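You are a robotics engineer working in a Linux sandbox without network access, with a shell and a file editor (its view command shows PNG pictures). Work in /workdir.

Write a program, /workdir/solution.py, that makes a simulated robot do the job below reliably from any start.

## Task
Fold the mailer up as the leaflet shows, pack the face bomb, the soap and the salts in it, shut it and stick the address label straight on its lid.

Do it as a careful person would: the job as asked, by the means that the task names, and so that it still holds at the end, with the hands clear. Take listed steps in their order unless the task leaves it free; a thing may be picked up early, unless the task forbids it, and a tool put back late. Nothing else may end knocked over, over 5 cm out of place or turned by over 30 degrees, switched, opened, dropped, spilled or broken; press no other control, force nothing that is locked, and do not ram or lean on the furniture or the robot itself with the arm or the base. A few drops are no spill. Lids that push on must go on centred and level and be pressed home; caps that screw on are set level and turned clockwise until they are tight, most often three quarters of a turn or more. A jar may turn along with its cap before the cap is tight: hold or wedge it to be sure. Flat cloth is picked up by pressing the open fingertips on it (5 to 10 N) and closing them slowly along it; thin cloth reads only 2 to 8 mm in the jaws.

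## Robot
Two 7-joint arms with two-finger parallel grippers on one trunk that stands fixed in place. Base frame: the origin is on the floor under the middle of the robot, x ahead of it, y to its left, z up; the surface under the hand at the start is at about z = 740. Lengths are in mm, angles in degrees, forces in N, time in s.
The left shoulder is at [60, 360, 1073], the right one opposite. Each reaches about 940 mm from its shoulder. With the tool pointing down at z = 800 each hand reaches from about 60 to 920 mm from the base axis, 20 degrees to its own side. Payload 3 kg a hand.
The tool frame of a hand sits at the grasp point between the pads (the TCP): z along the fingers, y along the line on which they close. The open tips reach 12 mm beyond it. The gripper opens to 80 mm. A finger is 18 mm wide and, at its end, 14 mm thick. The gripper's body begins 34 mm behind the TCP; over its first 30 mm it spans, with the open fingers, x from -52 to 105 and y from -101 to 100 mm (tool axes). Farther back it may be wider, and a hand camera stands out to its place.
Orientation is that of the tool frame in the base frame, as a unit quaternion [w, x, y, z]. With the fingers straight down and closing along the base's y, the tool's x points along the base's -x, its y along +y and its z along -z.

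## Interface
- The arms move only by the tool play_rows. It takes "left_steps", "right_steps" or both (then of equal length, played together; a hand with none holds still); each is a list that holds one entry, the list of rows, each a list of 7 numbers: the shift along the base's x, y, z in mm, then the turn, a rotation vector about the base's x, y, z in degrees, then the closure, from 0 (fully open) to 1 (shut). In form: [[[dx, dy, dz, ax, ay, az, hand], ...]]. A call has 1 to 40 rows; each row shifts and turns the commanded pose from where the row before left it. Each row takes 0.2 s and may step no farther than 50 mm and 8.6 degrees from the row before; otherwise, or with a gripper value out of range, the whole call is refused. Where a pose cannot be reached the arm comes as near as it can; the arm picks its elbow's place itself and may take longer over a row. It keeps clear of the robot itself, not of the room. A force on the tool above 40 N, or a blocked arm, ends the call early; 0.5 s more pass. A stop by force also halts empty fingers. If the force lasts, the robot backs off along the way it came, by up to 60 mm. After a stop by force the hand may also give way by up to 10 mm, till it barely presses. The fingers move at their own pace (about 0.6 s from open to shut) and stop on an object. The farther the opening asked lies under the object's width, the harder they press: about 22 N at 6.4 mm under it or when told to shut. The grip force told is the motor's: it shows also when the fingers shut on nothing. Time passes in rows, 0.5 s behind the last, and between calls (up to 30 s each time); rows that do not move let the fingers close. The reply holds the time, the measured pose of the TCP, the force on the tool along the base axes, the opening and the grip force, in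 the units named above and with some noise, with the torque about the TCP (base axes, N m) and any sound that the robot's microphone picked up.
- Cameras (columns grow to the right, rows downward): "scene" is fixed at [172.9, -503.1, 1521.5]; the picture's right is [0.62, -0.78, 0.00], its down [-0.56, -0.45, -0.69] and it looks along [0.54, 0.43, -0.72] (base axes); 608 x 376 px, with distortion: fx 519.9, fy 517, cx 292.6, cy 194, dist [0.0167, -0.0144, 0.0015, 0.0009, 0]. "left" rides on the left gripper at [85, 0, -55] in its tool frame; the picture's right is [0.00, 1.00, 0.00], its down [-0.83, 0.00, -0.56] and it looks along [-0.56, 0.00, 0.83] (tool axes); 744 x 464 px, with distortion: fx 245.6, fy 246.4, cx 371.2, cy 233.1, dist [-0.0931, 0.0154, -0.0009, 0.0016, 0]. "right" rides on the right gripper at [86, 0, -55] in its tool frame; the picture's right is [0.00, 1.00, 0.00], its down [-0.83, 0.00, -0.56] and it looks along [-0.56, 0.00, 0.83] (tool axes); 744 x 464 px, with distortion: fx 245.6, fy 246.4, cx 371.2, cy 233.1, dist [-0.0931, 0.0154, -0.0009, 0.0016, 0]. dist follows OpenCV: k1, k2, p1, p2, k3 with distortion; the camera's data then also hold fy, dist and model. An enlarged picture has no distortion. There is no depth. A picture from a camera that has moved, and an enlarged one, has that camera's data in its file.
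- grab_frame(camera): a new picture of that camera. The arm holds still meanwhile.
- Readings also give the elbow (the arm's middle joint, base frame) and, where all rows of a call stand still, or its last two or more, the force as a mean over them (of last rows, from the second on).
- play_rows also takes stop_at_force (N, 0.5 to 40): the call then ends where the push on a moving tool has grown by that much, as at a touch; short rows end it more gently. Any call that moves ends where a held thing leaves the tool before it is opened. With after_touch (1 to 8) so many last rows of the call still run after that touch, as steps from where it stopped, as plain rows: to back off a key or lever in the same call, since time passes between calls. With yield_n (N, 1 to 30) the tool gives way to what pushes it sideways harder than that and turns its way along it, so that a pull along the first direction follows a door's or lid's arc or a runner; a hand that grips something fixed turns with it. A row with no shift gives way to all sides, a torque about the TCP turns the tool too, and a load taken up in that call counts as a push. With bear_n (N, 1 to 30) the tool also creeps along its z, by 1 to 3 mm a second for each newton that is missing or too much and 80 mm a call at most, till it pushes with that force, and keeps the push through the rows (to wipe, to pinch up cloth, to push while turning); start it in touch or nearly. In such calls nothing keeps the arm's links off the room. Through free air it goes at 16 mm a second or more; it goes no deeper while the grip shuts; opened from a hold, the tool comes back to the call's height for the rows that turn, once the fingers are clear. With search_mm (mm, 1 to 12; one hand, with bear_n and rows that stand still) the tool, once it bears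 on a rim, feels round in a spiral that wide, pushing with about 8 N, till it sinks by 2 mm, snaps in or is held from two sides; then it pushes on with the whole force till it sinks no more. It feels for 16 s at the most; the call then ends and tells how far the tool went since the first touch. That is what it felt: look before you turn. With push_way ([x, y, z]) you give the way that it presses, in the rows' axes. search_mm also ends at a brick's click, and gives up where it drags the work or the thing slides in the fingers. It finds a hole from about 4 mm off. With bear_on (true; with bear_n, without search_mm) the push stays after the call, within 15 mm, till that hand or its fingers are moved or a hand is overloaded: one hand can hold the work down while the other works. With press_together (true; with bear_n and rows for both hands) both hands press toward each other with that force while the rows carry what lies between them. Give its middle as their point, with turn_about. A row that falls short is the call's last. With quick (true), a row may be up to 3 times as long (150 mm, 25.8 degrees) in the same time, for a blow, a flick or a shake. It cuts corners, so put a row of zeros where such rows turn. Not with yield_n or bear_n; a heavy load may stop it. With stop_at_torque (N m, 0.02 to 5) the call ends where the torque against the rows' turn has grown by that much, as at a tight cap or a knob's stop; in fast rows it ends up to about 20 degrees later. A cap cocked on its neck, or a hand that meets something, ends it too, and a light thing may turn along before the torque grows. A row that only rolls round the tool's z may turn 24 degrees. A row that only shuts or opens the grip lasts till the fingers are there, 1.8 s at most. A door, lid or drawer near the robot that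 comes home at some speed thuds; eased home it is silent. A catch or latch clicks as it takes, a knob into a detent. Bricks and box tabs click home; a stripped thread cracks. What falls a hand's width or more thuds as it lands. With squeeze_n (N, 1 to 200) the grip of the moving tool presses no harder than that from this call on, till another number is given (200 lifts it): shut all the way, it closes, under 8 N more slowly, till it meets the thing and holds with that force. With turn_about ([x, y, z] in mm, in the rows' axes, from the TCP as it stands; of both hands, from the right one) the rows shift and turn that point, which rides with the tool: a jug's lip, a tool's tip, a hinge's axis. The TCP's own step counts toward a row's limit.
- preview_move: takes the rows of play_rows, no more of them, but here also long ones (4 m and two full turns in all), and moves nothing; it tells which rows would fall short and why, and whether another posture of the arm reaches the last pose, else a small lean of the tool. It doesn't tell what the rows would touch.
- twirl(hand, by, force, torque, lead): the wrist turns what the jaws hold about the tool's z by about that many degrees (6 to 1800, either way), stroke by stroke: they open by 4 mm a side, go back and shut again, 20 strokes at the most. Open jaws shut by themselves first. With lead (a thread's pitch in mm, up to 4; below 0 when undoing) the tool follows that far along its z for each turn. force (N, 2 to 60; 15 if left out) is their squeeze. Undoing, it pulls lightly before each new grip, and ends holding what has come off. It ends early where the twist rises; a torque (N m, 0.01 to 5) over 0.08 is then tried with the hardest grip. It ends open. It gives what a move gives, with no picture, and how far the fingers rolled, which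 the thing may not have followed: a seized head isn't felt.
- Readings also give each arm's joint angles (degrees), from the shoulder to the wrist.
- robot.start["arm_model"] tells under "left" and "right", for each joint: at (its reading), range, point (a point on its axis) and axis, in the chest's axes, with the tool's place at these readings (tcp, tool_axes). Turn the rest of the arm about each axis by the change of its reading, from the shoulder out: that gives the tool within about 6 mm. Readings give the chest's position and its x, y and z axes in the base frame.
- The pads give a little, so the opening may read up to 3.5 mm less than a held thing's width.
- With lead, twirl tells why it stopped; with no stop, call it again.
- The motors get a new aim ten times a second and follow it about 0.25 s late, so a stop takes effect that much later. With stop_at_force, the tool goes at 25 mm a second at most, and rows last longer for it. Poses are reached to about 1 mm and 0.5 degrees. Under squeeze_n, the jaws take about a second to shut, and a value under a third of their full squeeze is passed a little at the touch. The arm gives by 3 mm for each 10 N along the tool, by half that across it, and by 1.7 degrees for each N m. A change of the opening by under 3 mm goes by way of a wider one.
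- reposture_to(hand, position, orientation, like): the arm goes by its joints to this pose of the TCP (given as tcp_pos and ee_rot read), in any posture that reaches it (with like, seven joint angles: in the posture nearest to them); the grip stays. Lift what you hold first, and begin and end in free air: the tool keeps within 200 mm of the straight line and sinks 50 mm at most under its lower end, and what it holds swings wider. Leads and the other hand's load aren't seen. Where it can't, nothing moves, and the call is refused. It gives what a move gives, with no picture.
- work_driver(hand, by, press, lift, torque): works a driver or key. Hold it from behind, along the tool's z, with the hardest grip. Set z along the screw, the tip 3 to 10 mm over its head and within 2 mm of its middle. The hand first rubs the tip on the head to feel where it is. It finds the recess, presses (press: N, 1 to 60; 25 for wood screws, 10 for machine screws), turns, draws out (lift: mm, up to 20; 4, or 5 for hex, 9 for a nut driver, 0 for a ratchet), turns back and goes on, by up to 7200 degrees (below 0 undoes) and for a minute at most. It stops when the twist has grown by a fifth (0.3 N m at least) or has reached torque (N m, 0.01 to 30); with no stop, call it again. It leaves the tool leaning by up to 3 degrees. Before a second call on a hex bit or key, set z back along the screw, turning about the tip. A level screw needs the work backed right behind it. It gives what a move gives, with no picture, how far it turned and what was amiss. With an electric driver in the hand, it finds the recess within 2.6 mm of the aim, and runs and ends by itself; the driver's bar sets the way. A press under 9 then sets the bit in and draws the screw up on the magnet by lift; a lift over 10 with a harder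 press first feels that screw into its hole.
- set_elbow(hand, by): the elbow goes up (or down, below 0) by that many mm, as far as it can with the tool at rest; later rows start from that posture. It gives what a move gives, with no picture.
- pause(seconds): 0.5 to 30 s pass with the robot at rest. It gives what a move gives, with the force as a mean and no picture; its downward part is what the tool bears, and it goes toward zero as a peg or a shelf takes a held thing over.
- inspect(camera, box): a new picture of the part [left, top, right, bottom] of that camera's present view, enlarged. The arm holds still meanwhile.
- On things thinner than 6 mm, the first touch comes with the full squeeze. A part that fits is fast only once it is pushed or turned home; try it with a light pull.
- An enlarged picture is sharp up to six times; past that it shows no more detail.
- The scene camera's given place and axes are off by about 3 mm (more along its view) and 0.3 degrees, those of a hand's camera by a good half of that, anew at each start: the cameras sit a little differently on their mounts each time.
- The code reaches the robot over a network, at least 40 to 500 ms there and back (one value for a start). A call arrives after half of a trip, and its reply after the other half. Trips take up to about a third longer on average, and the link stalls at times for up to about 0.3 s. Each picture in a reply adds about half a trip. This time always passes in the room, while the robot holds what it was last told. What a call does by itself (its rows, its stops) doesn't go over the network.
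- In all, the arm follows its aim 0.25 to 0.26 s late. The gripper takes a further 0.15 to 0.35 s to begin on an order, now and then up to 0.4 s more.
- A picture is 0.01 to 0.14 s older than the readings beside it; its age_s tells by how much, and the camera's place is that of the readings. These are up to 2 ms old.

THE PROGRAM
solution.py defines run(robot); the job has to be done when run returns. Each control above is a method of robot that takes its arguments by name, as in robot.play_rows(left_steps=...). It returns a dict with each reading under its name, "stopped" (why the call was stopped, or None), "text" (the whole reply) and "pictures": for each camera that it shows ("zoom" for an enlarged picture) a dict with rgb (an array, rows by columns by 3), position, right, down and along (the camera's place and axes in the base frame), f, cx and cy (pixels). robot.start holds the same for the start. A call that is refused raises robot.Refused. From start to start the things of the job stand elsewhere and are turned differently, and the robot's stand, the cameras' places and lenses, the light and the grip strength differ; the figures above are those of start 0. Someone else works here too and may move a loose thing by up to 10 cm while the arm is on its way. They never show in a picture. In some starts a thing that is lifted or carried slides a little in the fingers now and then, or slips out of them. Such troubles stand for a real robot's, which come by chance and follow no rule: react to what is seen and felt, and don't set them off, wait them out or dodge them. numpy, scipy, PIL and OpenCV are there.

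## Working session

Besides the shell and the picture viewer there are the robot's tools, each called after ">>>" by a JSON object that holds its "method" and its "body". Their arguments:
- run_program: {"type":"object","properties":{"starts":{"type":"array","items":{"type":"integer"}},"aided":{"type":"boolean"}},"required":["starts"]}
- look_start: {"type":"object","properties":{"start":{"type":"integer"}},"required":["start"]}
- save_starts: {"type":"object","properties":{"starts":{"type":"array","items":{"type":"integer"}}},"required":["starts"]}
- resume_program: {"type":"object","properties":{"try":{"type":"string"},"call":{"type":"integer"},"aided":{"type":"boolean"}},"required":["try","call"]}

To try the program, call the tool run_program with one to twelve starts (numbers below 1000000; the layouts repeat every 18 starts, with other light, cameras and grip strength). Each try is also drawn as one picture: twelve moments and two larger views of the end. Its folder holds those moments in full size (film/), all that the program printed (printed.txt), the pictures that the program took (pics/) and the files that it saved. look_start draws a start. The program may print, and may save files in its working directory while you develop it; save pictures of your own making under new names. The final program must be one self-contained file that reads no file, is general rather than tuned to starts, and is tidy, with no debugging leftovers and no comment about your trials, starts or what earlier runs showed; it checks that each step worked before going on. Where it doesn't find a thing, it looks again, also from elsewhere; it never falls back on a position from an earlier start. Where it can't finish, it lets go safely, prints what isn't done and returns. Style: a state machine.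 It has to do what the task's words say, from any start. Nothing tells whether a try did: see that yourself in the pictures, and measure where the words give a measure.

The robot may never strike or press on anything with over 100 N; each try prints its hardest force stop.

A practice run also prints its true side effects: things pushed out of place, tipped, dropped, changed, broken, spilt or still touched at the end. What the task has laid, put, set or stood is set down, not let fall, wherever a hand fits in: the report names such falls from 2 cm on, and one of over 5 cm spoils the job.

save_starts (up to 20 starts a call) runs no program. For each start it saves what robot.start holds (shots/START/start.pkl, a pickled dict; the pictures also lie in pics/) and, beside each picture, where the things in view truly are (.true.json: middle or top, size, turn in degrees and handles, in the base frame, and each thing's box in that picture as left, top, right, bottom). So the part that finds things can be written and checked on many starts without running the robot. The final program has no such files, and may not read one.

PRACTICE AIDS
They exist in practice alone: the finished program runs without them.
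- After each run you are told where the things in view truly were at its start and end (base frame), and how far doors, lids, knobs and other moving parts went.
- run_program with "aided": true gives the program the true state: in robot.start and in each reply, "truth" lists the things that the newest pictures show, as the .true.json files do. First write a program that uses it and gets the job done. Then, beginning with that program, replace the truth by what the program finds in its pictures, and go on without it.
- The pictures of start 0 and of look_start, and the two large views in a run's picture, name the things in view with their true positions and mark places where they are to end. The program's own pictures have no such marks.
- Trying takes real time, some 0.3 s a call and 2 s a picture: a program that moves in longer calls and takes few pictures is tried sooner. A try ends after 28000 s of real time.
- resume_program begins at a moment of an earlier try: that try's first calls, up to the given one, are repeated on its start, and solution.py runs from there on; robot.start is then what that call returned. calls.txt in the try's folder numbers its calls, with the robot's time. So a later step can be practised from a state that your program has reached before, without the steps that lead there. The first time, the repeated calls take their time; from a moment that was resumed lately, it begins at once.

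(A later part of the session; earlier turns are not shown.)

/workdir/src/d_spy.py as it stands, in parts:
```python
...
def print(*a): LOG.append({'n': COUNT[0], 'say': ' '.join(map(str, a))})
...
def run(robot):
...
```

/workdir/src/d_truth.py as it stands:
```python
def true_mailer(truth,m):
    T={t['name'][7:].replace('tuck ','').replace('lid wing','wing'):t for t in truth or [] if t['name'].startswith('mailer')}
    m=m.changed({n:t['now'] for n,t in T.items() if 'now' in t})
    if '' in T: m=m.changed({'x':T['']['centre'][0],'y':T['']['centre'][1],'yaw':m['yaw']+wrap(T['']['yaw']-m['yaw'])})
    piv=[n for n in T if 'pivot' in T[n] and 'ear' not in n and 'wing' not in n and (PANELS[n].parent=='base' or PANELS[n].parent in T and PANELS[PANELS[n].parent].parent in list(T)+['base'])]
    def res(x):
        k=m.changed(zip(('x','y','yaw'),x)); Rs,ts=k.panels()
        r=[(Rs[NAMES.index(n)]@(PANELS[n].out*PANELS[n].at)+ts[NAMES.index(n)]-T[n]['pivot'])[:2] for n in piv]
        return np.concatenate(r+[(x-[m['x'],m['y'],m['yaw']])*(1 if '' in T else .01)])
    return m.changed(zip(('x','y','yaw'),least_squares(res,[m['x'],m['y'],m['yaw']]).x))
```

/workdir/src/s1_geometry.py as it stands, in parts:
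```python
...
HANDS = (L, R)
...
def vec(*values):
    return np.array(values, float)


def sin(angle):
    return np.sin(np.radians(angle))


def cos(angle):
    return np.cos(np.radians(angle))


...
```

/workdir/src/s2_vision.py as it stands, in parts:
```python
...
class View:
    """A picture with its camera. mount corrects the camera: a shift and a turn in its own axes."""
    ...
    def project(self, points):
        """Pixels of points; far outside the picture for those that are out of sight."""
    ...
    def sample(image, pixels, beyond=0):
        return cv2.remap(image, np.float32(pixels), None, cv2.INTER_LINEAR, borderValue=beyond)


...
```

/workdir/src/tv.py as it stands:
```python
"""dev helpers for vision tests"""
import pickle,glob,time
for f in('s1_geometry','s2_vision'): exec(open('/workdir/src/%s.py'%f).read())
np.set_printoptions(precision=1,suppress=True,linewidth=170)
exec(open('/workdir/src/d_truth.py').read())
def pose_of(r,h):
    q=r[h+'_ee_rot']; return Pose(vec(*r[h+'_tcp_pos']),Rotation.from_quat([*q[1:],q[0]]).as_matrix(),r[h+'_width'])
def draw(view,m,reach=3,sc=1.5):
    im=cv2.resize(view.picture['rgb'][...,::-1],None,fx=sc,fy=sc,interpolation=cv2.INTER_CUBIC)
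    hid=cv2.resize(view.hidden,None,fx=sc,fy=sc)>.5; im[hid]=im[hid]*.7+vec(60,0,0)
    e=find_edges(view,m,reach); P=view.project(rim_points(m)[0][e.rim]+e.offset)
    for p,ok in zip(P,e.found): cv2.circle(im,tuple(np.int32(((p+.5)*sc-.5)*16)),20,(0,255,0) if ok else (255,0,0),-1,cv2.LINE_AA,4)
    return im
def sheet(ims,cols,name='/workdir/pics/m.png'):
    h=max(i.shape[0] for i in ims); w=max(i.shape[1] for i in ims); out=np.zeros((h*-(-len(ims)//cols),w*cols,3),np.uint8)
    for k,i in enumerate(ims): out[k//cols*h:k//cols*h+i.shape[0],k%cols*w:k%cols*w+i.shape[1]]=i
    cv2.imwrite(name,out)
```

>>> {"method": "run_program", "body": {"starts": [18,19,20,21,22,23,24,25,26], "aided": true}}

```text
start 18: the program ran to its end; ended at 6 s after 9 calls; force stops 0; side effects: none; picture: runs/064_start18/film.png
truly, at the start (base frame, mm): mailer middle [547.0, -43.0, 741.0], turned -97.0 degrees; face bomb middle [840.0, 215.0, 756.0], turned 36.0 degrees; mailer inside top [551.0, -43.0, 743.0], turned -97.0 degrees; soap middle [755.0, 209.0, 754.0], turned 94.0 degrees; salts middle [670.0, 203.0, 755.0], turned 94.0 degrees; address label middle [653.0, -374.0, 815.0], turned -83.0 degrees; mailer left inner wall middle [568.0, 147.0, 741.0], turned to 0.0 degrees (shut 90.0, open 0.0); mailer left wall top middle [565.0, 116.0, 741.0], turned to 0.0 degrees (shut 90.0, open 0.0); mailer left front ear middle [479.0, 84.0, 741.0], turned to -0.0 degrees (shut 90.0, open 0.0); mailer left outer wall middle [561.0, 84.0, 741.0], turned to -0.0 degrees (shut 90.0, open 0.0); mailer right back ear middle [614.0, -170.0, 741.0], turned to 0.0 degrees (shut 90.0, open 0.0); mailer left back ear middle [641.0, 66.0, 741.0], turned to 0.0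 degrees (shut 90.0, open 0.0); mailer right lid wing middle [698.0, -169.0, 741.0], turned to 0.0 degrees (shut 90.0, open 0.0); mailer right wall top middle [529.0, -202.0, 741.0], turned to 0.0 degrees (shut 90.0, open 0.0); mailer right outer wall middle [532.0, -170.0, 741.0], turned to -0.0 degrees (shut 90.0, open 0.0); mailer right inner wall middle [525.0, -233.0, 741.0], turned to 0.0 degrees (shut 90.0, open 0.0)
truly, at the end (base frame, mm): mailer middle [547.0, -43.0, 741.0], turned -97.0 degrees; face bomb middle [840.0, 215.0, 756.0], turned 36.0 degrees; mailer inside top [551.0, -43.0, 743.0], turned -97.0 degrees; soap middle [755.0, 209.0, 754.0], turned 94.0 degrees; salts middle [670.0, 203.0, 755.0], turned 94.0 degrees; address label middle [653.0, -374.0, 815.0], turned -83.0 degrees; label feeder middle [696.0, -369.0, 777.0], turned -83.0 degrees; order pan middle [755.0, 209.0, 745.0], turned 94.0 degrees; mailer left inner wall middle [568.0, 147.0, 741.0], turned to 0.0 degrees (shut 90.0, open 0.0); red air hose middle [741.0, 450.0, 751.0]; mailer left wall top middle [565.0, 116.0, 741.0], turned to 0.0 degrees (shut 90.0, open 0.0); blue air hose middle [776.0, 455.0, 755.0]; red hose plug middle [871.0, 360.0, 785.0], turned -90.0 degrees; mailer right inner wall middle [525.0, -233.0, 741.0], turned to 0.0 degrees (shut 90.0, open 0.0); mailer left outer wall middle [561.0, 84.0, 741.0], turned to -0.0 degrees (shut 90.0, open 0.0); mailer left back ear middle [641.0, 66.0, 741.0], turned to 0.0 degrees (shut 90.0, open 0.0)
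truly, parts that move: mailer left inner wall turns from 90 (shut) to 0 (open) degrees: 0 at the start, 0 to 0 on the way, 0 at the end; mailer left wall top turns from 90 (shut) to 0 (open) degrees: 0 at the start, 0 to 0 on the way, 0 at the end; mailer left front ear turns from 90 (shut) to 0 (open) degrees: -0 at the start, -0 to -0 on the way, -0 at the end; mailer left outer wall turns from 90 (shut) to 0 (open) degrees: -0 at the start, -0 to -0 on the way, -0 at the end; mailer right back ear turns from 90 (shut) to 0 (open) degrees: 0 at the start, 0 to 0 on the way, 0 at the end; mailer left back ear turns from 90 (shut) to 0 (open) degrees: 0 at the start, 0 to 0 on the way, 0 at the end; mailer right lid wing turns from 90 (shut) to 0 (open) degrees: 0 at the start, 0 to 0 on the way, 0 at the end; mailer right wall top turns from 90 (shut) to 0 (open) degrees: 0 at the start, 0 to 0 on the way, 0 at the end

start 19: the program ran to its end; ended at 5 s after 9 calls; force stops 0; side effects: none; picture: runs/064_start19/film.png
truly, at the start (base frame, mm): mailer middle [658.0, 89.0, 741.0], turned 139.0 degrees; face bomb middle [532.0, 411.0, 756.0], turned -154.0 degrees; mailer inside top [655.0, 86.0, 743.0], turned 139.0 degrees; soap middle [617.0, 402.0, 754.0], turned -96.0 degrees; salts middle [702.0, 394.0, 755.0], turned -96.0 degrees; address label middle [618.0, -216.0, 815.0], turned -73.0 degrees; mailer lid middle [549.0, -34.0, 741.0], turned to -0.0 degrees (shut 90.0, open 0.0); mailer back wall middle [603.0, 27.0, 741.0], turned to -0.0 degrees (shut 90.0, open 0.0); mailer tuck flap middle [498.0, -92.0, 741.0], turned to -0.0 degrees (shut 90.0, open 0.0); mailer left lid wing middle [630.0, -106.0, 741.0], turned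 to 0.0 degrees (shut 90.0, open 0.0); mailer right lid wing middle [468.0, 37.0, 741.0], turned to 0.0 degrees (shut 90.0, open 0.0); mailer left back ear middle [693.0, -51.0, 741.0], turned to 0.0 degrees (shut 90.0, open 0.0); mailer right back ear middle [515.0, 106.0, 741.0], turned to 0.0 degrees (shut 90.0, open 0.0); label feeder middle [659.0, -203.0, 777.0], turned -73.0 degrees; mailer left outer wall middle [754.0, 5.0, 741.0], turned to -0.0 degrees (shut 90.0, open 0.0); mailer right outer wall middle [563.0, 174.0, 741.0], turned to -0.0 degrees (shut 90.0, open 0.0)
truly, at the end (base frame, mm): mailer middle [658.0, 89.0, 741.0], turned 139.0 degrees; face bomb middle [532.0, 411.0, 756.0], turned -154.0 degrees; mailer inside top [655.0, 86.0, 743.0], turned 139.0 degrees; soap middle [617.0, 402.0, 754.0], turned -96.0 degrees; salts middle [702.0, 394.0, 755.0], turned -96.0 degrees; address label middle [618.0, -216.0, 815.0], turned -73.0 degrees; mailer right front ear middle [623.0, 229.0, 741.0], turned to -0.0 degrees (shut 90.0, open 0.0); order pan middle [617.0, 402.0, 745.0], turned -96.0 degrees; mailer right wall top middle [538.0, 195.0, 741.0], turned to 0.0 degrees (shut 90.0, open 0.0); mailer right inner wall middle [514.0, 216.0, 741.0], turned to 0.0 degrees (shut 90.0, open 0.0); mailer right outer wall middle [563.0, 174.0, 741.0], turned to -0.0 degrees (shut 90.0, open 0.0); mailer front wall middle [713.0, 151.0, 741.0], turned to 0.0 degrees (shut 90.0, open 0.0); label feeder middle [659.0, -203.0, 777.0], turned -73.0 degrees; mailer right back ear middle [515.0, 106.0, 741.0], turned to 0.0 degrees (shut 90.0, open 0.0); mailer back wall middle [603.0, 27.0, 741.0], turned to -0.0 degrees (shut 90.0, open 0.0); mailer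 left front ear middle [801.0, 72.0, 741.0], turned to -0.0 degrees (shut 90.0, open 0.0)
truly, parts that move: mailer lid turns from 90 (shut) to 0 (open) degrees: -0 at the start, -0 to -0 on the way, -0 at the end; mailer back wall turns from 90 (shut) to 0 (open) degrees: -0 at the start, -0 to -0 on the way, -0 at the end; mailer tuck flap turns from 90 (shut) to 0 (open) degrees: -0 at the start, -0 to -0 on the way, -0 at the end; mailer left lid wing turns from 90 (shut) to 0 (open) degrees: 0 at the start, 0 to 0 on the way, 0 at the end; mailer right lid wing turns from 90 (shut) to 0 (open) degrees: 0 at the start, 0 to 0 on the way, 0 at the end; mailer left back ear turns from 90 (shut) to 0 (open) degrees: 0 at the start, 0 to 0 on the way, 0 at the end; mailer right back ear turns from 90 (shut) to 0 (open) degrees: 0 at the start, 0 to 0 on the way, 0 at the end; mailer left outer wall turns from 90 (shut) to 0 (open) degrees: -0 at the start, -0 to -0 on the way, -0 at the end

start 20: the program ran to its end; ended at 8 s after 9 calls; force stops 0; side effects: none; picture: runs/064_start20/film.png
truly, at the start (base frame, mm): mailer middle [587.0, -70.0, 741.0], turned -89.0 degrees; face bomb middle [751.0, 298.0, 756.0], turned 121.0 degrees; mailer inside top [591.0, -70.0, 743.0], turned -89.0 degrees; soap middle [749.0, 213.0, 754.0], turned 179.0 degrees; salts middle [747.0, 128.0, 755.0], turned 179.0 degrees; address label middle [622.0, -423.0, 815.0], turned -57.0 degrees; mailer right wall top middle [591.0, -230.0, 741.0], turned to 0.0 degrees (shut 90.0, open 0.0); mailer right inner wall middle [592.0, -262.0, 741.0], turned to 0.0 degrees (shut 90.0, open 0.0); mailer right outer wall middle [590.0, -198.0, 741.0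], turned to -0.0 degrees (shut 90.0, open 0.0); mailer right front ear middle [509.0, -191.0, 741.0], turned to -0.0 degrees (shut 90.0, open 0.0); mailer left inner wall middle [582.0, 121.0, 741.0], turned to 0.0 degrees (shut 90.0, open 0.0); label feeder middle [658.0, -400.0, 777.0], turned -57.0 degrees; mailer right back ear middle [672.0, -187.0, 741.0], turned to 0.0 degrees (shut 90.0, open 0.0); mailer left wall top middle [583.0, 89.0, 741.0], turned to 0.0 degrees (shut 90.0, open 0.0); mailer left front ear middle [502.0, 46.0, 741.0], turned to -0.0 degrees (shut 90.0, open 0.0); mailer left outer wall middle [584.0, 57.0, 741.0], turned to -0.0 degrees (shut 90.0, open 0.0)
truly, at the end (base frame, mm): mailer middle [587.0, -70.0, 741.0], turned -89.0 degrees; face bomb middle [751.0, 298.0, 756.0], turned 121.0 degrees; mailer inside top [591.0, -70.0, 743.0], turned -89.0 degrees; soap middle [749.0, 213.0, 754.0], turned 179.0 degrees; salts middle [747.0, 128.0, 755.0], turned 179.0 degrees; address label middle [622.0, -423.0, 815.0], turned -57.0 degrees; label feeder middle [658.0, -400.0, 777.0], turned -57.0 degrees; order pan middle [749.0, 213.0, 745.0], turned 179.0 degrees; mailer right inner wall middle [592.0, -262.0, 741.0], turned to 0.0 degrees (shut 90.0, open 0.0); mailer left inner wall middle [582.0, 121.0, 741.0], turned to 0.0 degrees (shut 90.0, open 0.0); mailer right wall top middle [591.0, -230.0, 741.0], turned to 0.0 degrees (shut 90.0, open 0.0); red air hose middle [791.0, 450.0, 751.0]; mailer left wall top middle [583.0, 89.0, 741.0], turned to 0.0 degrees (shut 90.0, open 0.0); mailer right outer wall middle [590.0, -198.0, 741.0], turned to -0.0 degrees (shut 90.0, open 0.0); blue air hose middle [826.0, 455.0,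 755.0]; mailer left outer wall middle [584.0, 57.0, 741.0], turned to -0.0 degrees (shut 90.0, open 0.0)
truly, parts that move: mailer right wall top turns from 90 (shut) to 0 (open) degrees: 0 at the start, 0 to 0 on the way, 0 at the end; mailer right inner wall turns from 90 (shut) to 0 (open) degrees: 0 at the start, 0 to 0 on the way, 0 at the end; mailer right outer wall turns from 90 (shut) to 0 (open) degrees: -0 at the start, -0 to -0 on the way, -0 at the end; mailer right front ear turns from 90 (shut) to 0 (open) degrees: -0 at the start, -0 to -0 on the way, -0 at the end; mailer left inner wall turns from 90 (shut) to 0 (open) degrees: 0 at the start, 0 to 0 on the way, 0 at the end; mailer right back ear turns from 90 (shut) to 0 (open) degrees: 0 at the start, 0 to 0 on the way, 0 at the end; mailer left wall top turns from 90 (shut) to 0 (open) degrees: 0 at the start, 0 to 0 on the way, 0 at the end; mailer left front ear turns from 90 (shut) to 0 (open) degrees: -0 at the start, -0 to -0 on the way, -0 at the end

start 21: the program ran to its end; ended at 6 s after 9 calls; force stops 0; side effects: none; picture: runs/064_start21/film.png
truly, at the start (base frame, mm): mailer middle [588.0, -59.0, 741.0], turned -57.0 degrees; face bomb middle [619.0, 423.0, 756.0], turned 99.0 degrees; mailer inside top [591.0, -56.0, 743.0], turned -57.0 degrees; soap middle [586.0, 345.0, 754.0], turned 157.0 degrees; salts middle [552.0, 267.0, 755.0], turned 157.0 degrees; address label middle [654.0, -380.0, 815.0], turned -117.0 degrees; mailer right outer wall middle [658.0, -165.0, 741.0], turned to -0.0 degrees (shut 90.0, open 0.0); mailer right wall top middle [676.0, -192.0, 741.0], turned to 0.0 degrees (shut 90.0, open 0.0); order pan middle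 [586.0, 345.0, 745.0], turned 157.0 degrees; mailer right inner wall middle [693.0, -219.0, 741.0], turned to 0.0 degrees (shut 90.0, open 0.0); mailer right front ear middle [585.0, -203.0, 741.0], turned to -0.0 degrees (shut 90.0, open 0.0); mailer right back ear middle [721.0, -113.0, 741.0], turned to 0.0 degrees (shut 90.0, open 0.0); mailer front wall middle [519.0, -104.0, 741.0], turned to 0.0 degrees (shut 90.0, open 0.0); label feeder middle [692.0, -399.0, 777.0], turned -117.0 degrees; mailer back wall middle [658.0, -13.0, 741.0], turned to -0.0 degrees (shut 90.0, open 0.0); mailer right lid wing middle [785.0, -58.0, 741.0], turned to 0.0 degrees (shut 90.0, open 0.0)
truly, at the end (base frame, mm): mailer middle [588.0, -59.0, 741.0], turned -57.0 degrees; face bomb middle [619.0, 423.0, 756.0], turned 99.0 degrees; mailer inside top [591.0, -56.0, 743.0], turned -57.0 degrees; soap middle [586.0, 345.0, 754.0], turned 157.0 degrees; salts middle [552.0, 267.0, 755.0], turned 157.0 degrees; address label middle [654.0, -380.0, 815.0], turned -117.0 degrees; order pan middle [586.0, 345.0, 745.0], turned 157.0 degrees; label feeder middle [692.0, -399.0, 777.0], turned -117.0 degrees; mailer left lid wing middle [667.0, 122.0, 741.0], turned to 0.0 degrees (shut 90.0, open 0.0); mailer left back ear middle [591.0, 85.0, 741.0], turned to 0.0 degrees (shut 90.0, open 0.0); mailer right front ear middle [585.0, -203.0, 741.0], turned to -0.0 degrees (shut 90.0, open 0.0); mailer right inner wall middle [693.0, -219.0, 741.0], turned to 0.0 degrees (shut 90.0, open 0.0); mailer left inner wall middle [483.0, 102.0, 741.0], turned to 0.0 degrees (shut 90.0, open 0.0); mailer right wall top middle [676.0, -192.0, 741.0], turned to 0.0 degrees (shut 90.0,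 open 0.0); red air hose middle [791.0, 500.0, 751.0]; mailer left wall top middle [500.0, 75.0, 741.0], turned to 0.0 degrees (shut 90.0, open 0.0)
truly, parts that move: mailer right outer wall turns from 90 (shut) to 0 (open) degrees: -0 at the start, -0 to -0 on the way, -0 at the end; mailer right wall top turns from 90 (shut) to 0 (open) degrees: 0 at the start, 0 to 0 on the way, 0 at the end; mailer right inner wall turns from 90 (shut) to 0 (open) degrees: 0 at the start, 0 to 0 on the way, 0 at the end; mailer right front ear turns from 90 (shut) to 0 (open) degrees: -0 at the start, -0 to -0 on the way, -0 at the end; mailer right back ear turns from 90 (shut) to 0 (open) degrees: 0 at the start, 0 to 0 on the way, 0 at the end; mailer front wall turns from 90 (shut) to 0 (open) degrees: 0 at the start, 0 to 0 on the way, 0 at the end; mailer back wall turns from 90 (shut) to 0 (open) degrees: -0 at the start, -0 to -0 on the way, -0 at the end; mailer right lid wing turns from 90 (shut) to 0 (open) degrees: 0 at the start, 0 to 0 on the way, 0 at the end

start 22: the program ran to its end; ended at 9 s after 9 calls; force stops 0; side effects: none; picture: runs/064_start22/film.png
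truly, at the start (base frame, mm): mailer middle [578.0, -73.0, 741.0], turned -105.0 degrees; face bomb middle [866.0, 281.0, 756.0], turned 34.0 degrees; mailer inside top [581.0, -74.0, 743.0], turned -105.0 degrees; soap middle [781.0, 278.0, 754.0], turned 92.0 degrees; salts middle [696.0, 275.0, 755.0], turned 92.0 degrees; address label middle [679.0, -375.0, 815.0], turned -57.0 degrees; mailer right back ear middle [625.0, -209.0, 741.0], turned to 0.0 degrees (shut 90.0, open 0.0); mailer right outer wall middle [544.0, -196.0, 741.0], turned to -0.0 degrees (shut 90.0, open 0.0); mailer back wall middle [658.0, -95.0, 741.0], turned to -0.0 degrees (shut 90.0, open 0.0); mailer right wall top middle [536.0, -227.0, 741.0], turned to 0.0 degrees (shut 90.0, open 0.0); mailer right lid wing middle [709.0, -221.0, 741.0], turned to 0.0 degrees (shut 90.0, open 0.0); mailer right inner wall middle [527.0, -258.0, 741.0], turned to 0.0 degrees (shut 90.0, open 0.0); mailer lid middle [736.0, -116.0, 741.0], turned to -0.0 degrees (shut 90.0, open 0.0); mailer right front ear middle [468.0, -166.0, 741.0], turned to -0.0 degrees (shut 90.0, open 0.0); mailer front wall middle [498.0, -51.0, 741.0], turned to 0.0 degrees (shut 90.0, open 0.0); label feeder middle [715.0, -351.0, 777.0], turned -57.0 degrees
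truly, at the end (base frame, mm): mailer middle [578.0, -73.0, 741.0], turned -105.0 degrees; face bomb middle [866.0, 281.0, 756.0], turned 34.0 degrees; mailer inside top [581.0, -74.0, 743.0], turned -105.0 degrees; soap middle [781.0, 278.0, 754.0], turned 92.0 degrees; salts middle [696.0, 275.0, 755.0], turned 92.0 degrees; address label middle [679.0, -375.0, 815.0], turned -57.0 degrees; label feeder middle [715.0, -351.0, 777.0], turned -57.0 degrees; order pan middle [781.0, 278.0, 745.0], turned 92.0 degrees; mailer left inner wall middle [628.0, 112.0, 741.0], turned to 0.0 degrees (shut 90.0, open 0.0); mailer right inner wall middle [527.0, -258.0, 741.0], turned to 0.0 degrees (shut 90.0, open 0.0); mailer right wall top middle [536.0, -227.0, 741.0], turned to 0.0 degrees (shut 90.0, open 0.0); mailer left wall top middle [619.0, 81.0, 741.0], turned to 0.0 degrees (shut 90.0, open 0.0); mailer right back ear middle [625.0, -209.0, 741.0], turned to 0.0 degrees (shut 90.0, open 0.0); mailer right outer wall middle [544.0, -196.0, 741.0], turned to -0.0 degrees (shut 90.0, open 0.0); mailer right lid wing middle [709.0, -221.0, 741.0], turned to 0.0 degrees (shut 90.0, open 0.0); mailer left outer wall middle [611.0, 50.0, 741.0], turned to -0.0 degrees (shut 90.0, open 0.0)
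truly, parts that move: mailer right back ear turns from 90 (shut) to 0 (open) degrees: 0 at the start, 0 to 0 on the way, 0 at the end; mailer right outer wall turns from 90 (shut) to 0 (open) degrees: -0 at the start, -0 to -0 on the way, -0 at the end; mailer back wall turns from 90 (shut) to 0 (open) degrees: -0 at the start, -0 to -0 on the way, -0 at the end; mailer right wall top turns from 90 (shut) to 0 (open) degrees: 0 at the start, 0 to 0 on the way, 0 at the end; mailer right lid wing turns from 90 (shut) to 0 (open) degrees: 0 at the start, 0 to 0 on the way, 0 at the end; mailer right inner wall turns from 90 (shut) to 0 (open) degrees: 0 at the start, 0 to 0 on the way, 0 at the end; mailer lid turns from 90 (shut) to 0 (open) degrees: -0 at the start, -0 to -0 on the way, -0 at the end; mailer right front ear turns from 90 (shut) to 0 (open) degrees: -0 at the start, -0 to -0 on the way, -0 at the end

start 23: the program ran to its end; ended at 4 s after 9 calls; force stops 0; side effects: none; picture: runs/064_start23/film.png
truly, at the start (base frame, mm): mailer middle [599.0, -133.0, 741.0], turned -102.0 degrees; face bomb middle [751.0, 243.0, 756.0], turned 43.0 degrees; mailer inside top [603.0, -134.0, 743.0], turned -102.0 degrees; soap middle [667.0, 227.0, 754.0], turned 101.0 degrees; salts middle [584.0, 211.0, 755.0], turned 101.0 degrees; address label middle [693.0, -411.0, 815.0], turned -75.0 degrees; mailer right inner wall middle [558.0, -320.0, 741.0], turned to 0.0 degrees (shut 90.0, open 0.0); order pan middle [667.0, 227.0, 745.0], turned 101.0 degrees; mailer right wall top middle [565.0, -289.0, 741.0], turned to 0.0 degrees (shut 90.0, open 0.0); mailer right outer wall middle [571.0, -257.0, 741.0], turned to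 -0.0 degrees (shut 90.0, open 0.0); mailer right back ear middle [653.0, -266.0, 741.0], turned to 0.0 degrees (shut 90.0, open 0.0); mailer right front ear middle [494.0, -231.0, 741.0], turned to -0.0 degrees (shut 90.0, open 0.0); label feeder middle [734.0, -400.0, 777.0], turned -75.0 degrees; mailer left inner wall middle [640.0, 54.0, 741.0], turned to 0.0 degrees (shut 90.0, open 0.0); mailer right lid wing middle [737.0, -274.0, 741.0], turned to 0.0 degrees (shut 90.0, open 0.0); mailer back wall middle [680.0, -151.0, 741.0], turned to -0.0 degrees (shut 90.0, open 0.0)
truly, at the end (base frame, mm): mailer middle [599.0, -133.0, 741.0], turned -102.0 degrees; face bomb middle [751.0, 243.0, 756.0], turned 43.0 degrees; mailer inside top [603.0, -134.0, 743.0], turned -102.0 degrees; soap middle [667.0, 227.0, 754.0], turned 101.0 degrees; salts middle [584.0, 211.0, 755.0], turned 101.0 degrees; address label middle [693.0, -411.0, 815.0], turned -75.0 degrees; order pan middle [667.0, 227.0, 745.0], turned 101.0 degrees; label feeder middle [734.0, -400.0, 777.0], turned -75.0 degrees; mailer right inner wall middle [558.0, -320.0, 741.0], turned to 0.0 degrees (shut 90.0, open 0.0); mailer right wall top middle [565.0, -289.0, 741.0], turned to 0.0 degrees (shut 90.0, open 0.0); mailer right outer wall middle [571.0, -257.0, 741.0], turned to -0.0 degrees (shut 90.0, open 0.0); mailer right back ear middle [653.0, -266.0, 741.0], turned to 0.0 degrees (shut 90.0, open 0.0); red air hose middle [791.0, 450.0, 751.0]; mailer right lid wing middle [737.0, -274.0, 741.0], turned to 0.0 degrees (shut 90.0, open 0.0); mailer right front ear middle [494.0, -231.0, 741.0], turned to -0.0 degrees (shut 90.0, open 0.0); blue air hose middle [826.0, 455.0, 755.0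]
truly, parts that move: mailer right inner wall turns from 90 (shut) to 0 (open) degrees: 0 at the start, 0 to 0 on the way, 0 at the end; mailer right wall top turns from 90 (shut) to 0 (open) degrees: 0 at the start, 0 to 0 on the way, 0 at the end; mailer right outer wall turns from 90 (shut) to 0 (open) degrees: -0 at the start, -0 to -0 on the way, -0 at the end; mailer right back ear turns from 90 (shut) to 0 (open) degrees: 0 at the start, 0 to 0 on the way, 0 at the end; mailer right front ear turns from 90 (shut) to 0 (open) degrees: -0 at the start, -0 to -0 on the way, -0 at the end; mailer left inner wall turns from 90 (shut) to 0 (open) degrees: 0 at the start, 0 to 0 on the way, 0 at the end; mailer right lid wing turns from 90 (shut) to 0 (open) degrees: 0 at the start, 0 to 0 on the way, 0 at the end; mailer back wall turns from 90 (shut) to 0 (open) degrees: -0 at the start, -0 to -0 on the way, -0 at the end

start 24: the program ran to its end; ended at 7 s after 9 calls; force stops 0; side effects: none; picture: runs/064_start24/film.png
truly, at the start (base frame, mm): mailer middle [495.0, -125.0, 741.0], turned -81.0 degrees; face bomb middle [431.0, 201.0, 756.0], turned -147.0 degrees; mailer inside top [499.0, -124.0, 743.0], turned -81.0 degrees; soap middle [516.0, 202.0, 754.0], turned -89.0 degrees; salts middle [601.0, 203.0, 755.0], turned -89.0 degrees; address label middle [633.0, -490.0, 815.0], turned -119.0 degrees; mailer right front ear middle [432.0, -255.0, 741.0], turned to -0.0 degrees (shut 90.0, open 0.0); mailer right outer wall middle [514.0, -251.0, 741.0], turned to -0.0 degrees (shut 90.0, open 0.0); mailer right wall top middle [519.0, -283.0, 741.0], turned to 0.0 degrees (shut 90.0, open 0.0); mailer right inner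 wall middle [524.0, -314.0, 741.0], turned to 0.0 degrees (shut 90.0, open 0.0); mailer front wall middle [413.0, -138.0, 741.0], turned to 0.0 degrees (shut 90.0, open 0.0); order pan middle [516.0, 202.0, 745.0], turned -89.0 degrees; mailer right back ear middle [594.0, -230.0, 741.0], turned to 0.0 degrees (shut 90.0, open 0.0); mailer left inner wall middle [466.0, 64.0, 741.0], turned to 0.0 degrees (shut 90.0, open 0.0); mailer left wall top middle [471.0, 33.0, 741.0], turned to 0.0 degrees (shut 90.0, open 0.0); mailer back wall middle [577.0, -112.0, 741.0], turned to -0.0 degrees (shut 90.0, open 0.0)
truly, at the end (base frame, mm): mailer middle [495.0, -125.0, 741.0], turned -81.0 degrees; face bomb middle [431.0, 201.0, 756.0], turned -147.0 degrees; mailer inside top [499.0, -124.0, 743.0], turned -81.0 degrees; soap middle [516.0, 202.0, 754.0], turned -89.0 degrees; salts middle [601.0, 203.0, 755.0], turned -89.0 degrees; address label middle [633.0, -490.0, 815.0], turned -119.0 degrees; red air hose middle [691.0, 400.0, 751.0]; blue air hose middle [726.0, 405.0, 755.0]; red hose plug middle [821.0, 310.0, 785.0], turned -90.0 degrees; order pan middle [516.0, 202.0, 745.0], turned -89.0 degrees; blue hose plug middle [821.0, 365.0, 785.0], turned -90.0 degrees; label feeder middle [671.0, -511.0, 777.0], turned -119.0 degrees; mailer right inner wall middle [524.0, -314.0, 741.0], turned to 0.0 degrees (shut 90.0, open 0.0); mailer right wall top middle [519.0, -283.0, 741.0], turned to 0.0 degrees (shut 90.0, open 0.0); blue hose plug middle [821.0, 445.0, 785.0], turned -90.0 degrees; mailer right back ear middle [594.0, -230.0, 741.0], turned to 0.0 degrees (shut 90.0, open 0.0)
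truly, parts that move: mailer right front ear turns from 90 (shut) to 0 (open) degrees: -0 at the start, -0 to -0 on the way, -0 at the end; mailer right outer wall turns from 90 (shut) to 0 (open) degrees: -0 at the start, -0 to -0 on the way, -0 at the end; mailer right wall top turns from 90 (shut) to 0 (open) degrees: 0 at the start, 0 to 0 on the way, 0 at the end; mailer right inner wall turns from 90 (shut) to 0 (open) degrees: 0 at the start, 0 to 0 on the way, 0 at the end; mailer front wall turns from 90 (shut) to 0 (open) degrees: 0 at the start, 0 to 0 on the way, 0 at the end; mailer right back ear turns from 90 (shut) to 0 (open) degrees: 0 at the start, 0 to 0 on the way, 0 at the end; mailer left inner wall turns from 90 (shut) to 0 (open) degrees: 0 at the start, 0 to 0 on the way, 0 at the end; mailer left wall top turns from 90 (shut) to 0 (open) degrees: 0 at the start, 0 to 0 on the way, 0 at the end

start 25: the program ran to its end; ended at 6 s after 9 calls; force stops 0; side effects: none; picture: runs/064_start25/film.png
truly, at the start (base frame, mm): mailer middle [611.0, -170.0, 741.0], turned -7.0 degrees; face bomb middle [647.0, 222.0, 756.0], turned 21.0 degrees; mailer inside top [612.0, -166.0, 743.0], turned -7.0 degrees; soap middle [564.0, 238.0, 754.0], turned 79.0 degrees; salts middle [480.0, 255.0, 755.0], turned 79.0 degrees; address label middle [518.0, -414.0, 815.0], turned -62.0 degrees; mailer front wall middle [601.0, -252.0, 741.0], turned to 0.0 degrees (shut 90.0, open 0.0); mailer left front ear middle [483.0, -236.0, 741.0], turned to -0.0 degrees (shut 90.0, open 0.0); mailer left outer wall middle [485.0, -154.0, 741.0], turned to -0.0 degrees (shut 90.0, open 0.0); mailer left wall top middle [453.0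, -150.0, 741.0], turned to 0.0 degrees (shut 90.0, open 0.0); label feeder middle [556.0, -395.0, 777.0], turned -62.0 degrees; mailer back wall middle [622.0, -87.0, 741.0], turned to -0.0 degrees (shut 90.0, open 0.0); mailer left back ear middle [504.0, -74.0, 741.0], turned to 0.0 degrees (shut 90.0, open 0.0); mailer left inner wall middle [421.0, -146.0, 741.0], turned to 0.0 degrees (shut 90.0, open 0.0); order pan middle [564.0, 238.0, 745.0], turned 79.0 degrees; mailer right front ear middle [719.0, -266.0, 741.0], turned to -0.0 degrees (shut 90.0, open 0.0)
truly, at the end (base frame, mm): mailer middle [611.0, -170.0, 741.0], turned -7.0 degrees; face bomb middle [647.0, 222.0, 756.0], turned 21.0 degrees; mailer inside top [612.0, -166.0, 743.0], turned -7.0 degrees; soap middle [564.0, 238.0, 754.0], turned 79.0 degrees; salts middle [480.0, 255.0, 755.0], turned 79.0 degrees; address label middle [518.0, -414.0, 815.0], turned -62.0 degrees; label feeder middle [556.0, -395.0, 777.0], turned -62.0 degrees; order pan middle [564.0, 238.0, 745.0], turned 79.0 degrees; red air hose middle [691.0, 450.0, 751.0]; red hose plug middle [821.0, 360.0, 785.0], turned -90.0 degrees; blue air hose middle [726.0, 455.0, 755.0]; blue hose plug middle [821.0, 415.0, 785.0], turned -90.0 degrees; mailer front wall middle [601.0, -252.0, 741.0], turned to 0.0 degrees (shut 90.0, open 0.0); mailer right front ear middle [719.0, -266.0, 741.0], turned to -0.0 degrees (shut 90.0, open 0.0); mailer left front ear middle [483.0, -236.0, 741.0], turned to -0.0 degrees (shut 90.0, open 0.0); mailer tuck flap middle [642.0, 70.0, 741.0], turned to -0.0 degrees (shut 90.0, open 0.0)
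truly, parts that move: mailer front wall turns from 90 (shut) to 0 (open) degrees: 0 at the start, 0 to 0 on the way, 0 at the end; mailer left front ear turns from 90 (shut) to 0 (open) degrees: -0 at the start, -0 to -0 on the way, -0 at the end; mailer left outer wall turns from 90 (shut) to 0 (open) degrees: -0 at the start, -0 to -0 on the way, -0 at the end; mailer left wall top turns from 90 (shut) to 0 (open) degrees: 0 at the start, 0 to 0 on the way, 0 at the end; mailer back wall turns from 90 (shut) to 0 (open) degrees: -0 at the start, -0 to -0 on the way, -0 at the end; mailer left back ear turns from 90 (shut) to 0 (open) degrees: 0 at the start, 0 to 0 on the way, 0 at the end; mailer left inner wall turns from 90 (shut) to 0 (open) degrees: 0 at the start, 0 to 0 on the way, 0 at the end; mailer right front ear turns from 90 (shut) to 0 (open) degrees: -0 at the start, -0 to -0 on the way, -0 at the end

start 26: the program ran to its end; ended at 7 s after 9 calls; force stops 0; side effects: none; picture: runs/064_start26/film.png
truly, at the start (base frame, mm): mailer middle [567.0, 38.0, 741.0], turned -93.0 degrees; face bomb middle [444.0, 461.0, 756.0], turned 155.0 degrees; mailer inside top [571.0, 37.0, 743.0], turned -93.0 degrees; soap middle [490.0, 389.0, 754.0], turned -147.0 degrees; salts middle [536.0, 318.0, 755.0], turned -147.0 degrees; address label middle [574.0, -268.0, 815.0], turned -117.0 degrees; mailer right front ear middle [479.0, -76.0, 741.0], turned to -0.0 degrees (shut 90.0, open 0.0); order pan middle [490.0, 389.0, 745.0], turned -147.0 degrees; mailer right outer wall middle [560.0, -90.0, 741.0], turned to -0.0 degrees (shut 90.0, open 0.0); mailer right wall top middle [558.0, -122.0, 741.0], turned to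 0.0 degrees (shut 90.0, open 0.0); mailer front wall middle [484.0, 42.0, 741.0], turned to 0.0 degrees (shut 90.0, open 0.0); mailer right inner wall middle [556.0, -154.0, 741.0], turned to 0.0 degrees (shut 90.0, open 0.0); mailer right back ear middle [642.0, -85.0, 741.0], turned to 0.0 degrees (shut 90.0, open 0.0); mailer left inner wall middle [577.0, 229.0, 741.0], turned to 0.0 degrees (shut 90.0, open 0.0); mailer back wall middle [650.0, 33.0, 741.0], turned to -0.0 degrees (shut 90.0, open 0.0); mailer left wall top middle [576.0, 197.0, 741.0], turned to 0.0 degrees (shut 90.0, open 0.0)
truly, at the end (base frame, mm): mailer middle [567.0, 38.0, 741.0], turned -93.0 degrees; face bomb middle [444.0, 461.0, 756.0], turned 155.0 degrees; mailer inside top [571.0, 37.0, 743.0], turned -93.0 degrees; soap middle [490.0, 389.0, 754.0], turned -147.0 degrees; salts middle [536.0, 318.0, 755.0], turned -147.0 degrees; address label middle [574.0, -268.0, 815.0], turned -117.0 degrees; mailer left inner wall middle [577.0, 229.0, 741.0], turned to 0.0 degrees (shut 90.0, open 0.0); label feeder middle [612.0, -287.0, 777.0], turned -117.0 degrees; mailer left wall top middle [576.0, 197.0, 741.0], turned to 0.0 degrees (shut 90.0, open 0.0); mailer left outer wall middle [574.0, 165.0, 741.0], turned to -0.0 degrees (shut 90.0, open 0.0); mailer left back ear middle [655.0, 152.0, 741.0], turned to 0.0 degrees (shut 90.0, open 0.0); order pan middle [490.0, 389.0, 745.0], turned -147.0 degrees; mailer left front ear middle [492.0, 161.0, 741.0], turned to -0.0 degrees (shut 90.0, open 0.0); mailer left lid wing middle [738.0, 137.0, 741.0], turned to 0.0 degrees (shut 90.0, open 0.0); red hose plug middle [821.0, 460.0, 785.0], turned -90.0 degrees; red air hose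 middle [691.0, 550.0, 751.0]
truly, parts that move: mailer right front ear turns from 90 (shut) to 0 (open) degrees: -0 at the start, -0 to -0 on the way, -0 at the end; mailer right outer wall turns from 90 (shut) to 0 (open) degrees: -0 at the start, -0 to -0 on the way, -0 at the end; mailer right wall top turns from 90 (shut) to 0 (open) degrees: 0 at the start, 0 to 0 on the way, 0 at the end; mailer front wall turns from 90 (shut) to 0 (open) degrees: 0 at the start, 0 to 0 on the way, 0 at the end; mailer right inner wall turns from 90 (shut) to 0 (open) degrees: 0 at the start, 0 to 0 on the way, 0 at the end; mailer right back ear turns from 90 (shut) to 0 (open) degrees: 0 at the start, 0 to 0 on the way, 0 at the end; mailer left inner wall turns from 90 (shut) to 0 (open) degrees: 0 at the start, 0 to 0 on the way, 0 at the end; mailer back wall turns from 90 (shut) to 0 (open) degrees: -0 at the start, -0 to -0 on the way, -0 at the end
```

```bash
cd /workdir; ls -ld --time-style=full-iso runs/06[4-9]*/S.pkl runs/07*/S.pkl | awk '{print $7,$9}'
```

```text
21:27:57.275410474 runs/064_start18/S.pkl
21:27:20.029472353 runs/064_start19/S.pkl
21:27:40.888467643 runs/064_start20/S.pkl
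21:27:38.742157988 runs/064_start21/S.pkl
21:27:41.408707455 runs/064_start22/S.pkl
21:27:39.185400135 runs/064_start23/S.pkl
21:27:21.722707224 runs/064_start24/S.pkl
21:27:20.693539278 runs/064_start25/S.pkl
21:27:20.933570340 runs/064_start26/S.pklls: cannot access 'runs/07*/S.pkl': No such file or directory
```

```bash
cd /workdir/src; cat >> tv.py <<'E'
def load(run):
    d=sorted(glob.glob('/workdir/runs/'+(f'{int(run):03d}_*' if '_' not in str(run) else '%03d_start%s'%(int(run.split('_')[0]),run.split('_')[1]))))[0]
    return pickle.load(open(d+'/S.pkl','rb'))['log']
def views_of(log,mounts=True):
    """call number -> (camera, view, entry)"""
    out={}
    for e in log:
        if 'left_tcp_pos' in e: last=e
        if e.get('call') in('grab_frame','inspect'):
            for c,p in e['pictures'].items():
                out[e['n']]=(c,lambda p=p,c=c,e=e,last=last:View(dict(p,rgb=cv2.imdecode(np.frombuffer(p['rgb'],np.uint8),1)),e['mounts'].get(c,np.zeros(6)).copy()*mounts,[pose_of(last,h) for h in HANDS]),e)
    return out
def things(log,upto=1e9):
    return {t['name']:t for e in log if e['n']<=upto for t in e.get('truth') or []}
E
cat > t2.py <<'E'
from tv import *
ims=[]
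for s in(18,19,24):
    log=load('64_%d'%s); V=views_of(log)
    for n in(2,6,7):
        v=V[n][1](); im=v.picture['rgb'][...,::-1].copy(); h=v.hidden>.5; im[h]=im[h]*.7+vec(60,0,0); ims.append(cv2.resize(im,None,fx=.8,fy=.8,interpolation=cv2.INTER_AREA))
print([e['say'] for e in log if 'say' in e]); sheet(ims,3)
E
python3 t2.py
```

```text
['every row is in reach', 'right hand would fall short: row 2 (row 2: the arm is stretched; short by 140.0 mm and 0.0 degrees; no clear posture reaches the last pose from here)']
```

View /workdir/pics/m.png

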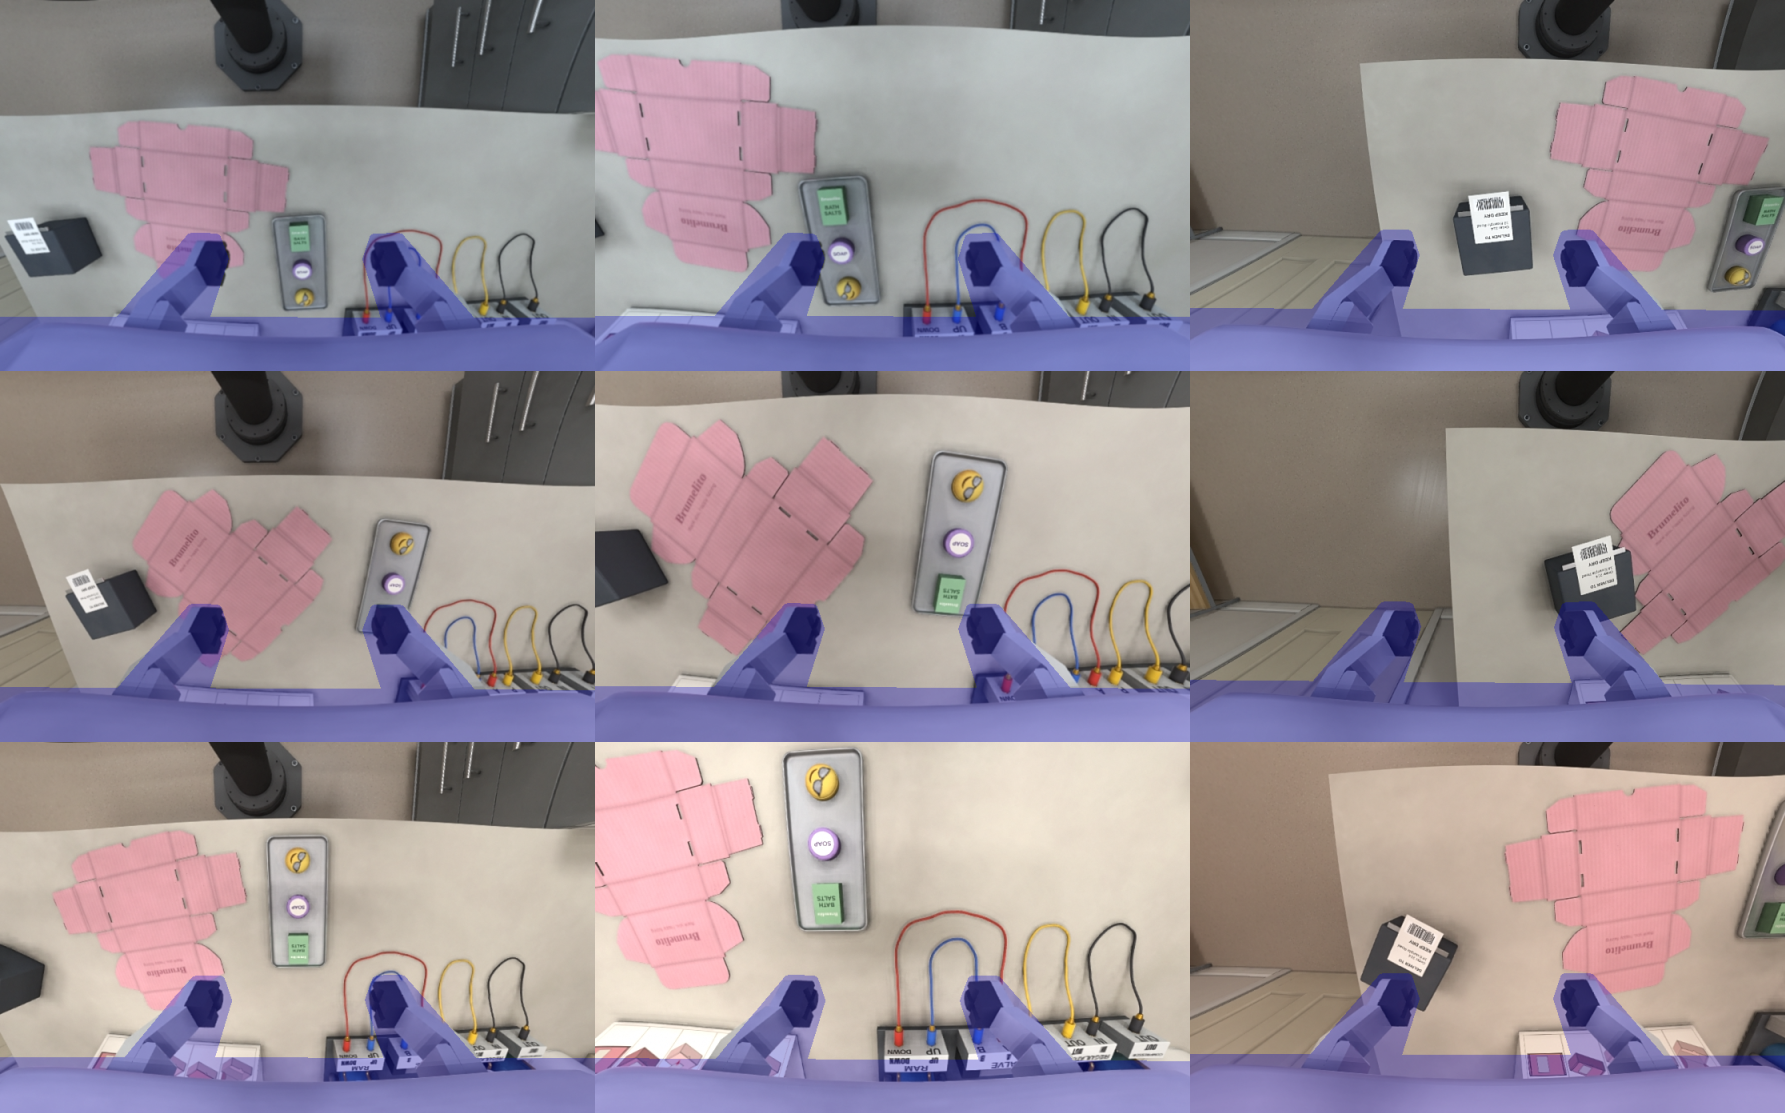

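```bash
cd /workdir/src; cat > t3.py <<'E'
from tv import *
for s in range(18,27):
    log=load('64_%d'%s); V=views_of(log); T=things(log); out=[]
    for n,name,off in((6,'face bomb',15),(6,'soap',19),(6,'salts',12),(2,'mailer',30),(7,'label feeder',50)):
        v=V[n][1](); t=T[name]; P=vec(*t['centre'][:2],t['foot_top_z'][1]-(8 if 'bomb' in name else 0))+off*np.array([[cos(a),sin(a),0] for a in range(0,360,10)])
        c=v.sample(cv2.cvtColor(v.rgb,cv2.COLOR_RGB2HSV),v.project(P)[None])[0]; m=np.median(c,0); out.append('%3.0f %.2f %3.0f'%tuple(m))
    print(s,' | '.join(out),np.percentile(v.light[v.hidden<.5],[50,80,95]))
E
python3 t3.py
```

```text
18  47 0.47 161 | 259 0.21 173 | 141 0.27 154 | 336 0.24 188 | 217 0.21  88 [132.1 169.6 175.2]
19  45 0.52 193 | 258 0.24 192 | 142 0.25 179 | 338 0.24 173 | 217 0.19  76 [119.  156.9 167.2]
20  45 0.49 165 | 259 0.27 176 | 214 0.11 143 | 335 0.23 210 | 215 0.20  89 [131.6 168.6 176. ]
21  45 0.51 187 | 261 0.30 172 | 142 0.25 161 | 336 0.23 197 | 216 0.21  98 [136.9 192.8 204. ]
22  46 0.51 188 | 261 0.30 192 | 140 0.26 163 | 336 0.23 207 | 215 0.19  91 [127.9 180.3 189.6]
23  46 0.49 197 | 260 0.27 182 | 143 0.24 172 | 333 0.22 240 | 216 0.19  93 [126.3 181.5 189.5]
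24  48 0.50 210 | 260 0.31 237 | 140 0.24 194 | 336 0.23 221 | 219 0.16  84 [167.5 185.9 192.7]
25  45 0.54 145 | 263 0.34 169 | 144 0.25 172 | 336 0.24 193 | 215 0.18  95 [164.1 189.7 203.2]
26  47 0.50 175 | 260 0.30 171 | 141 0.24 141 | 338 0.25 159 | 217 0.18  77 [118.5 149.3 156.4]
```

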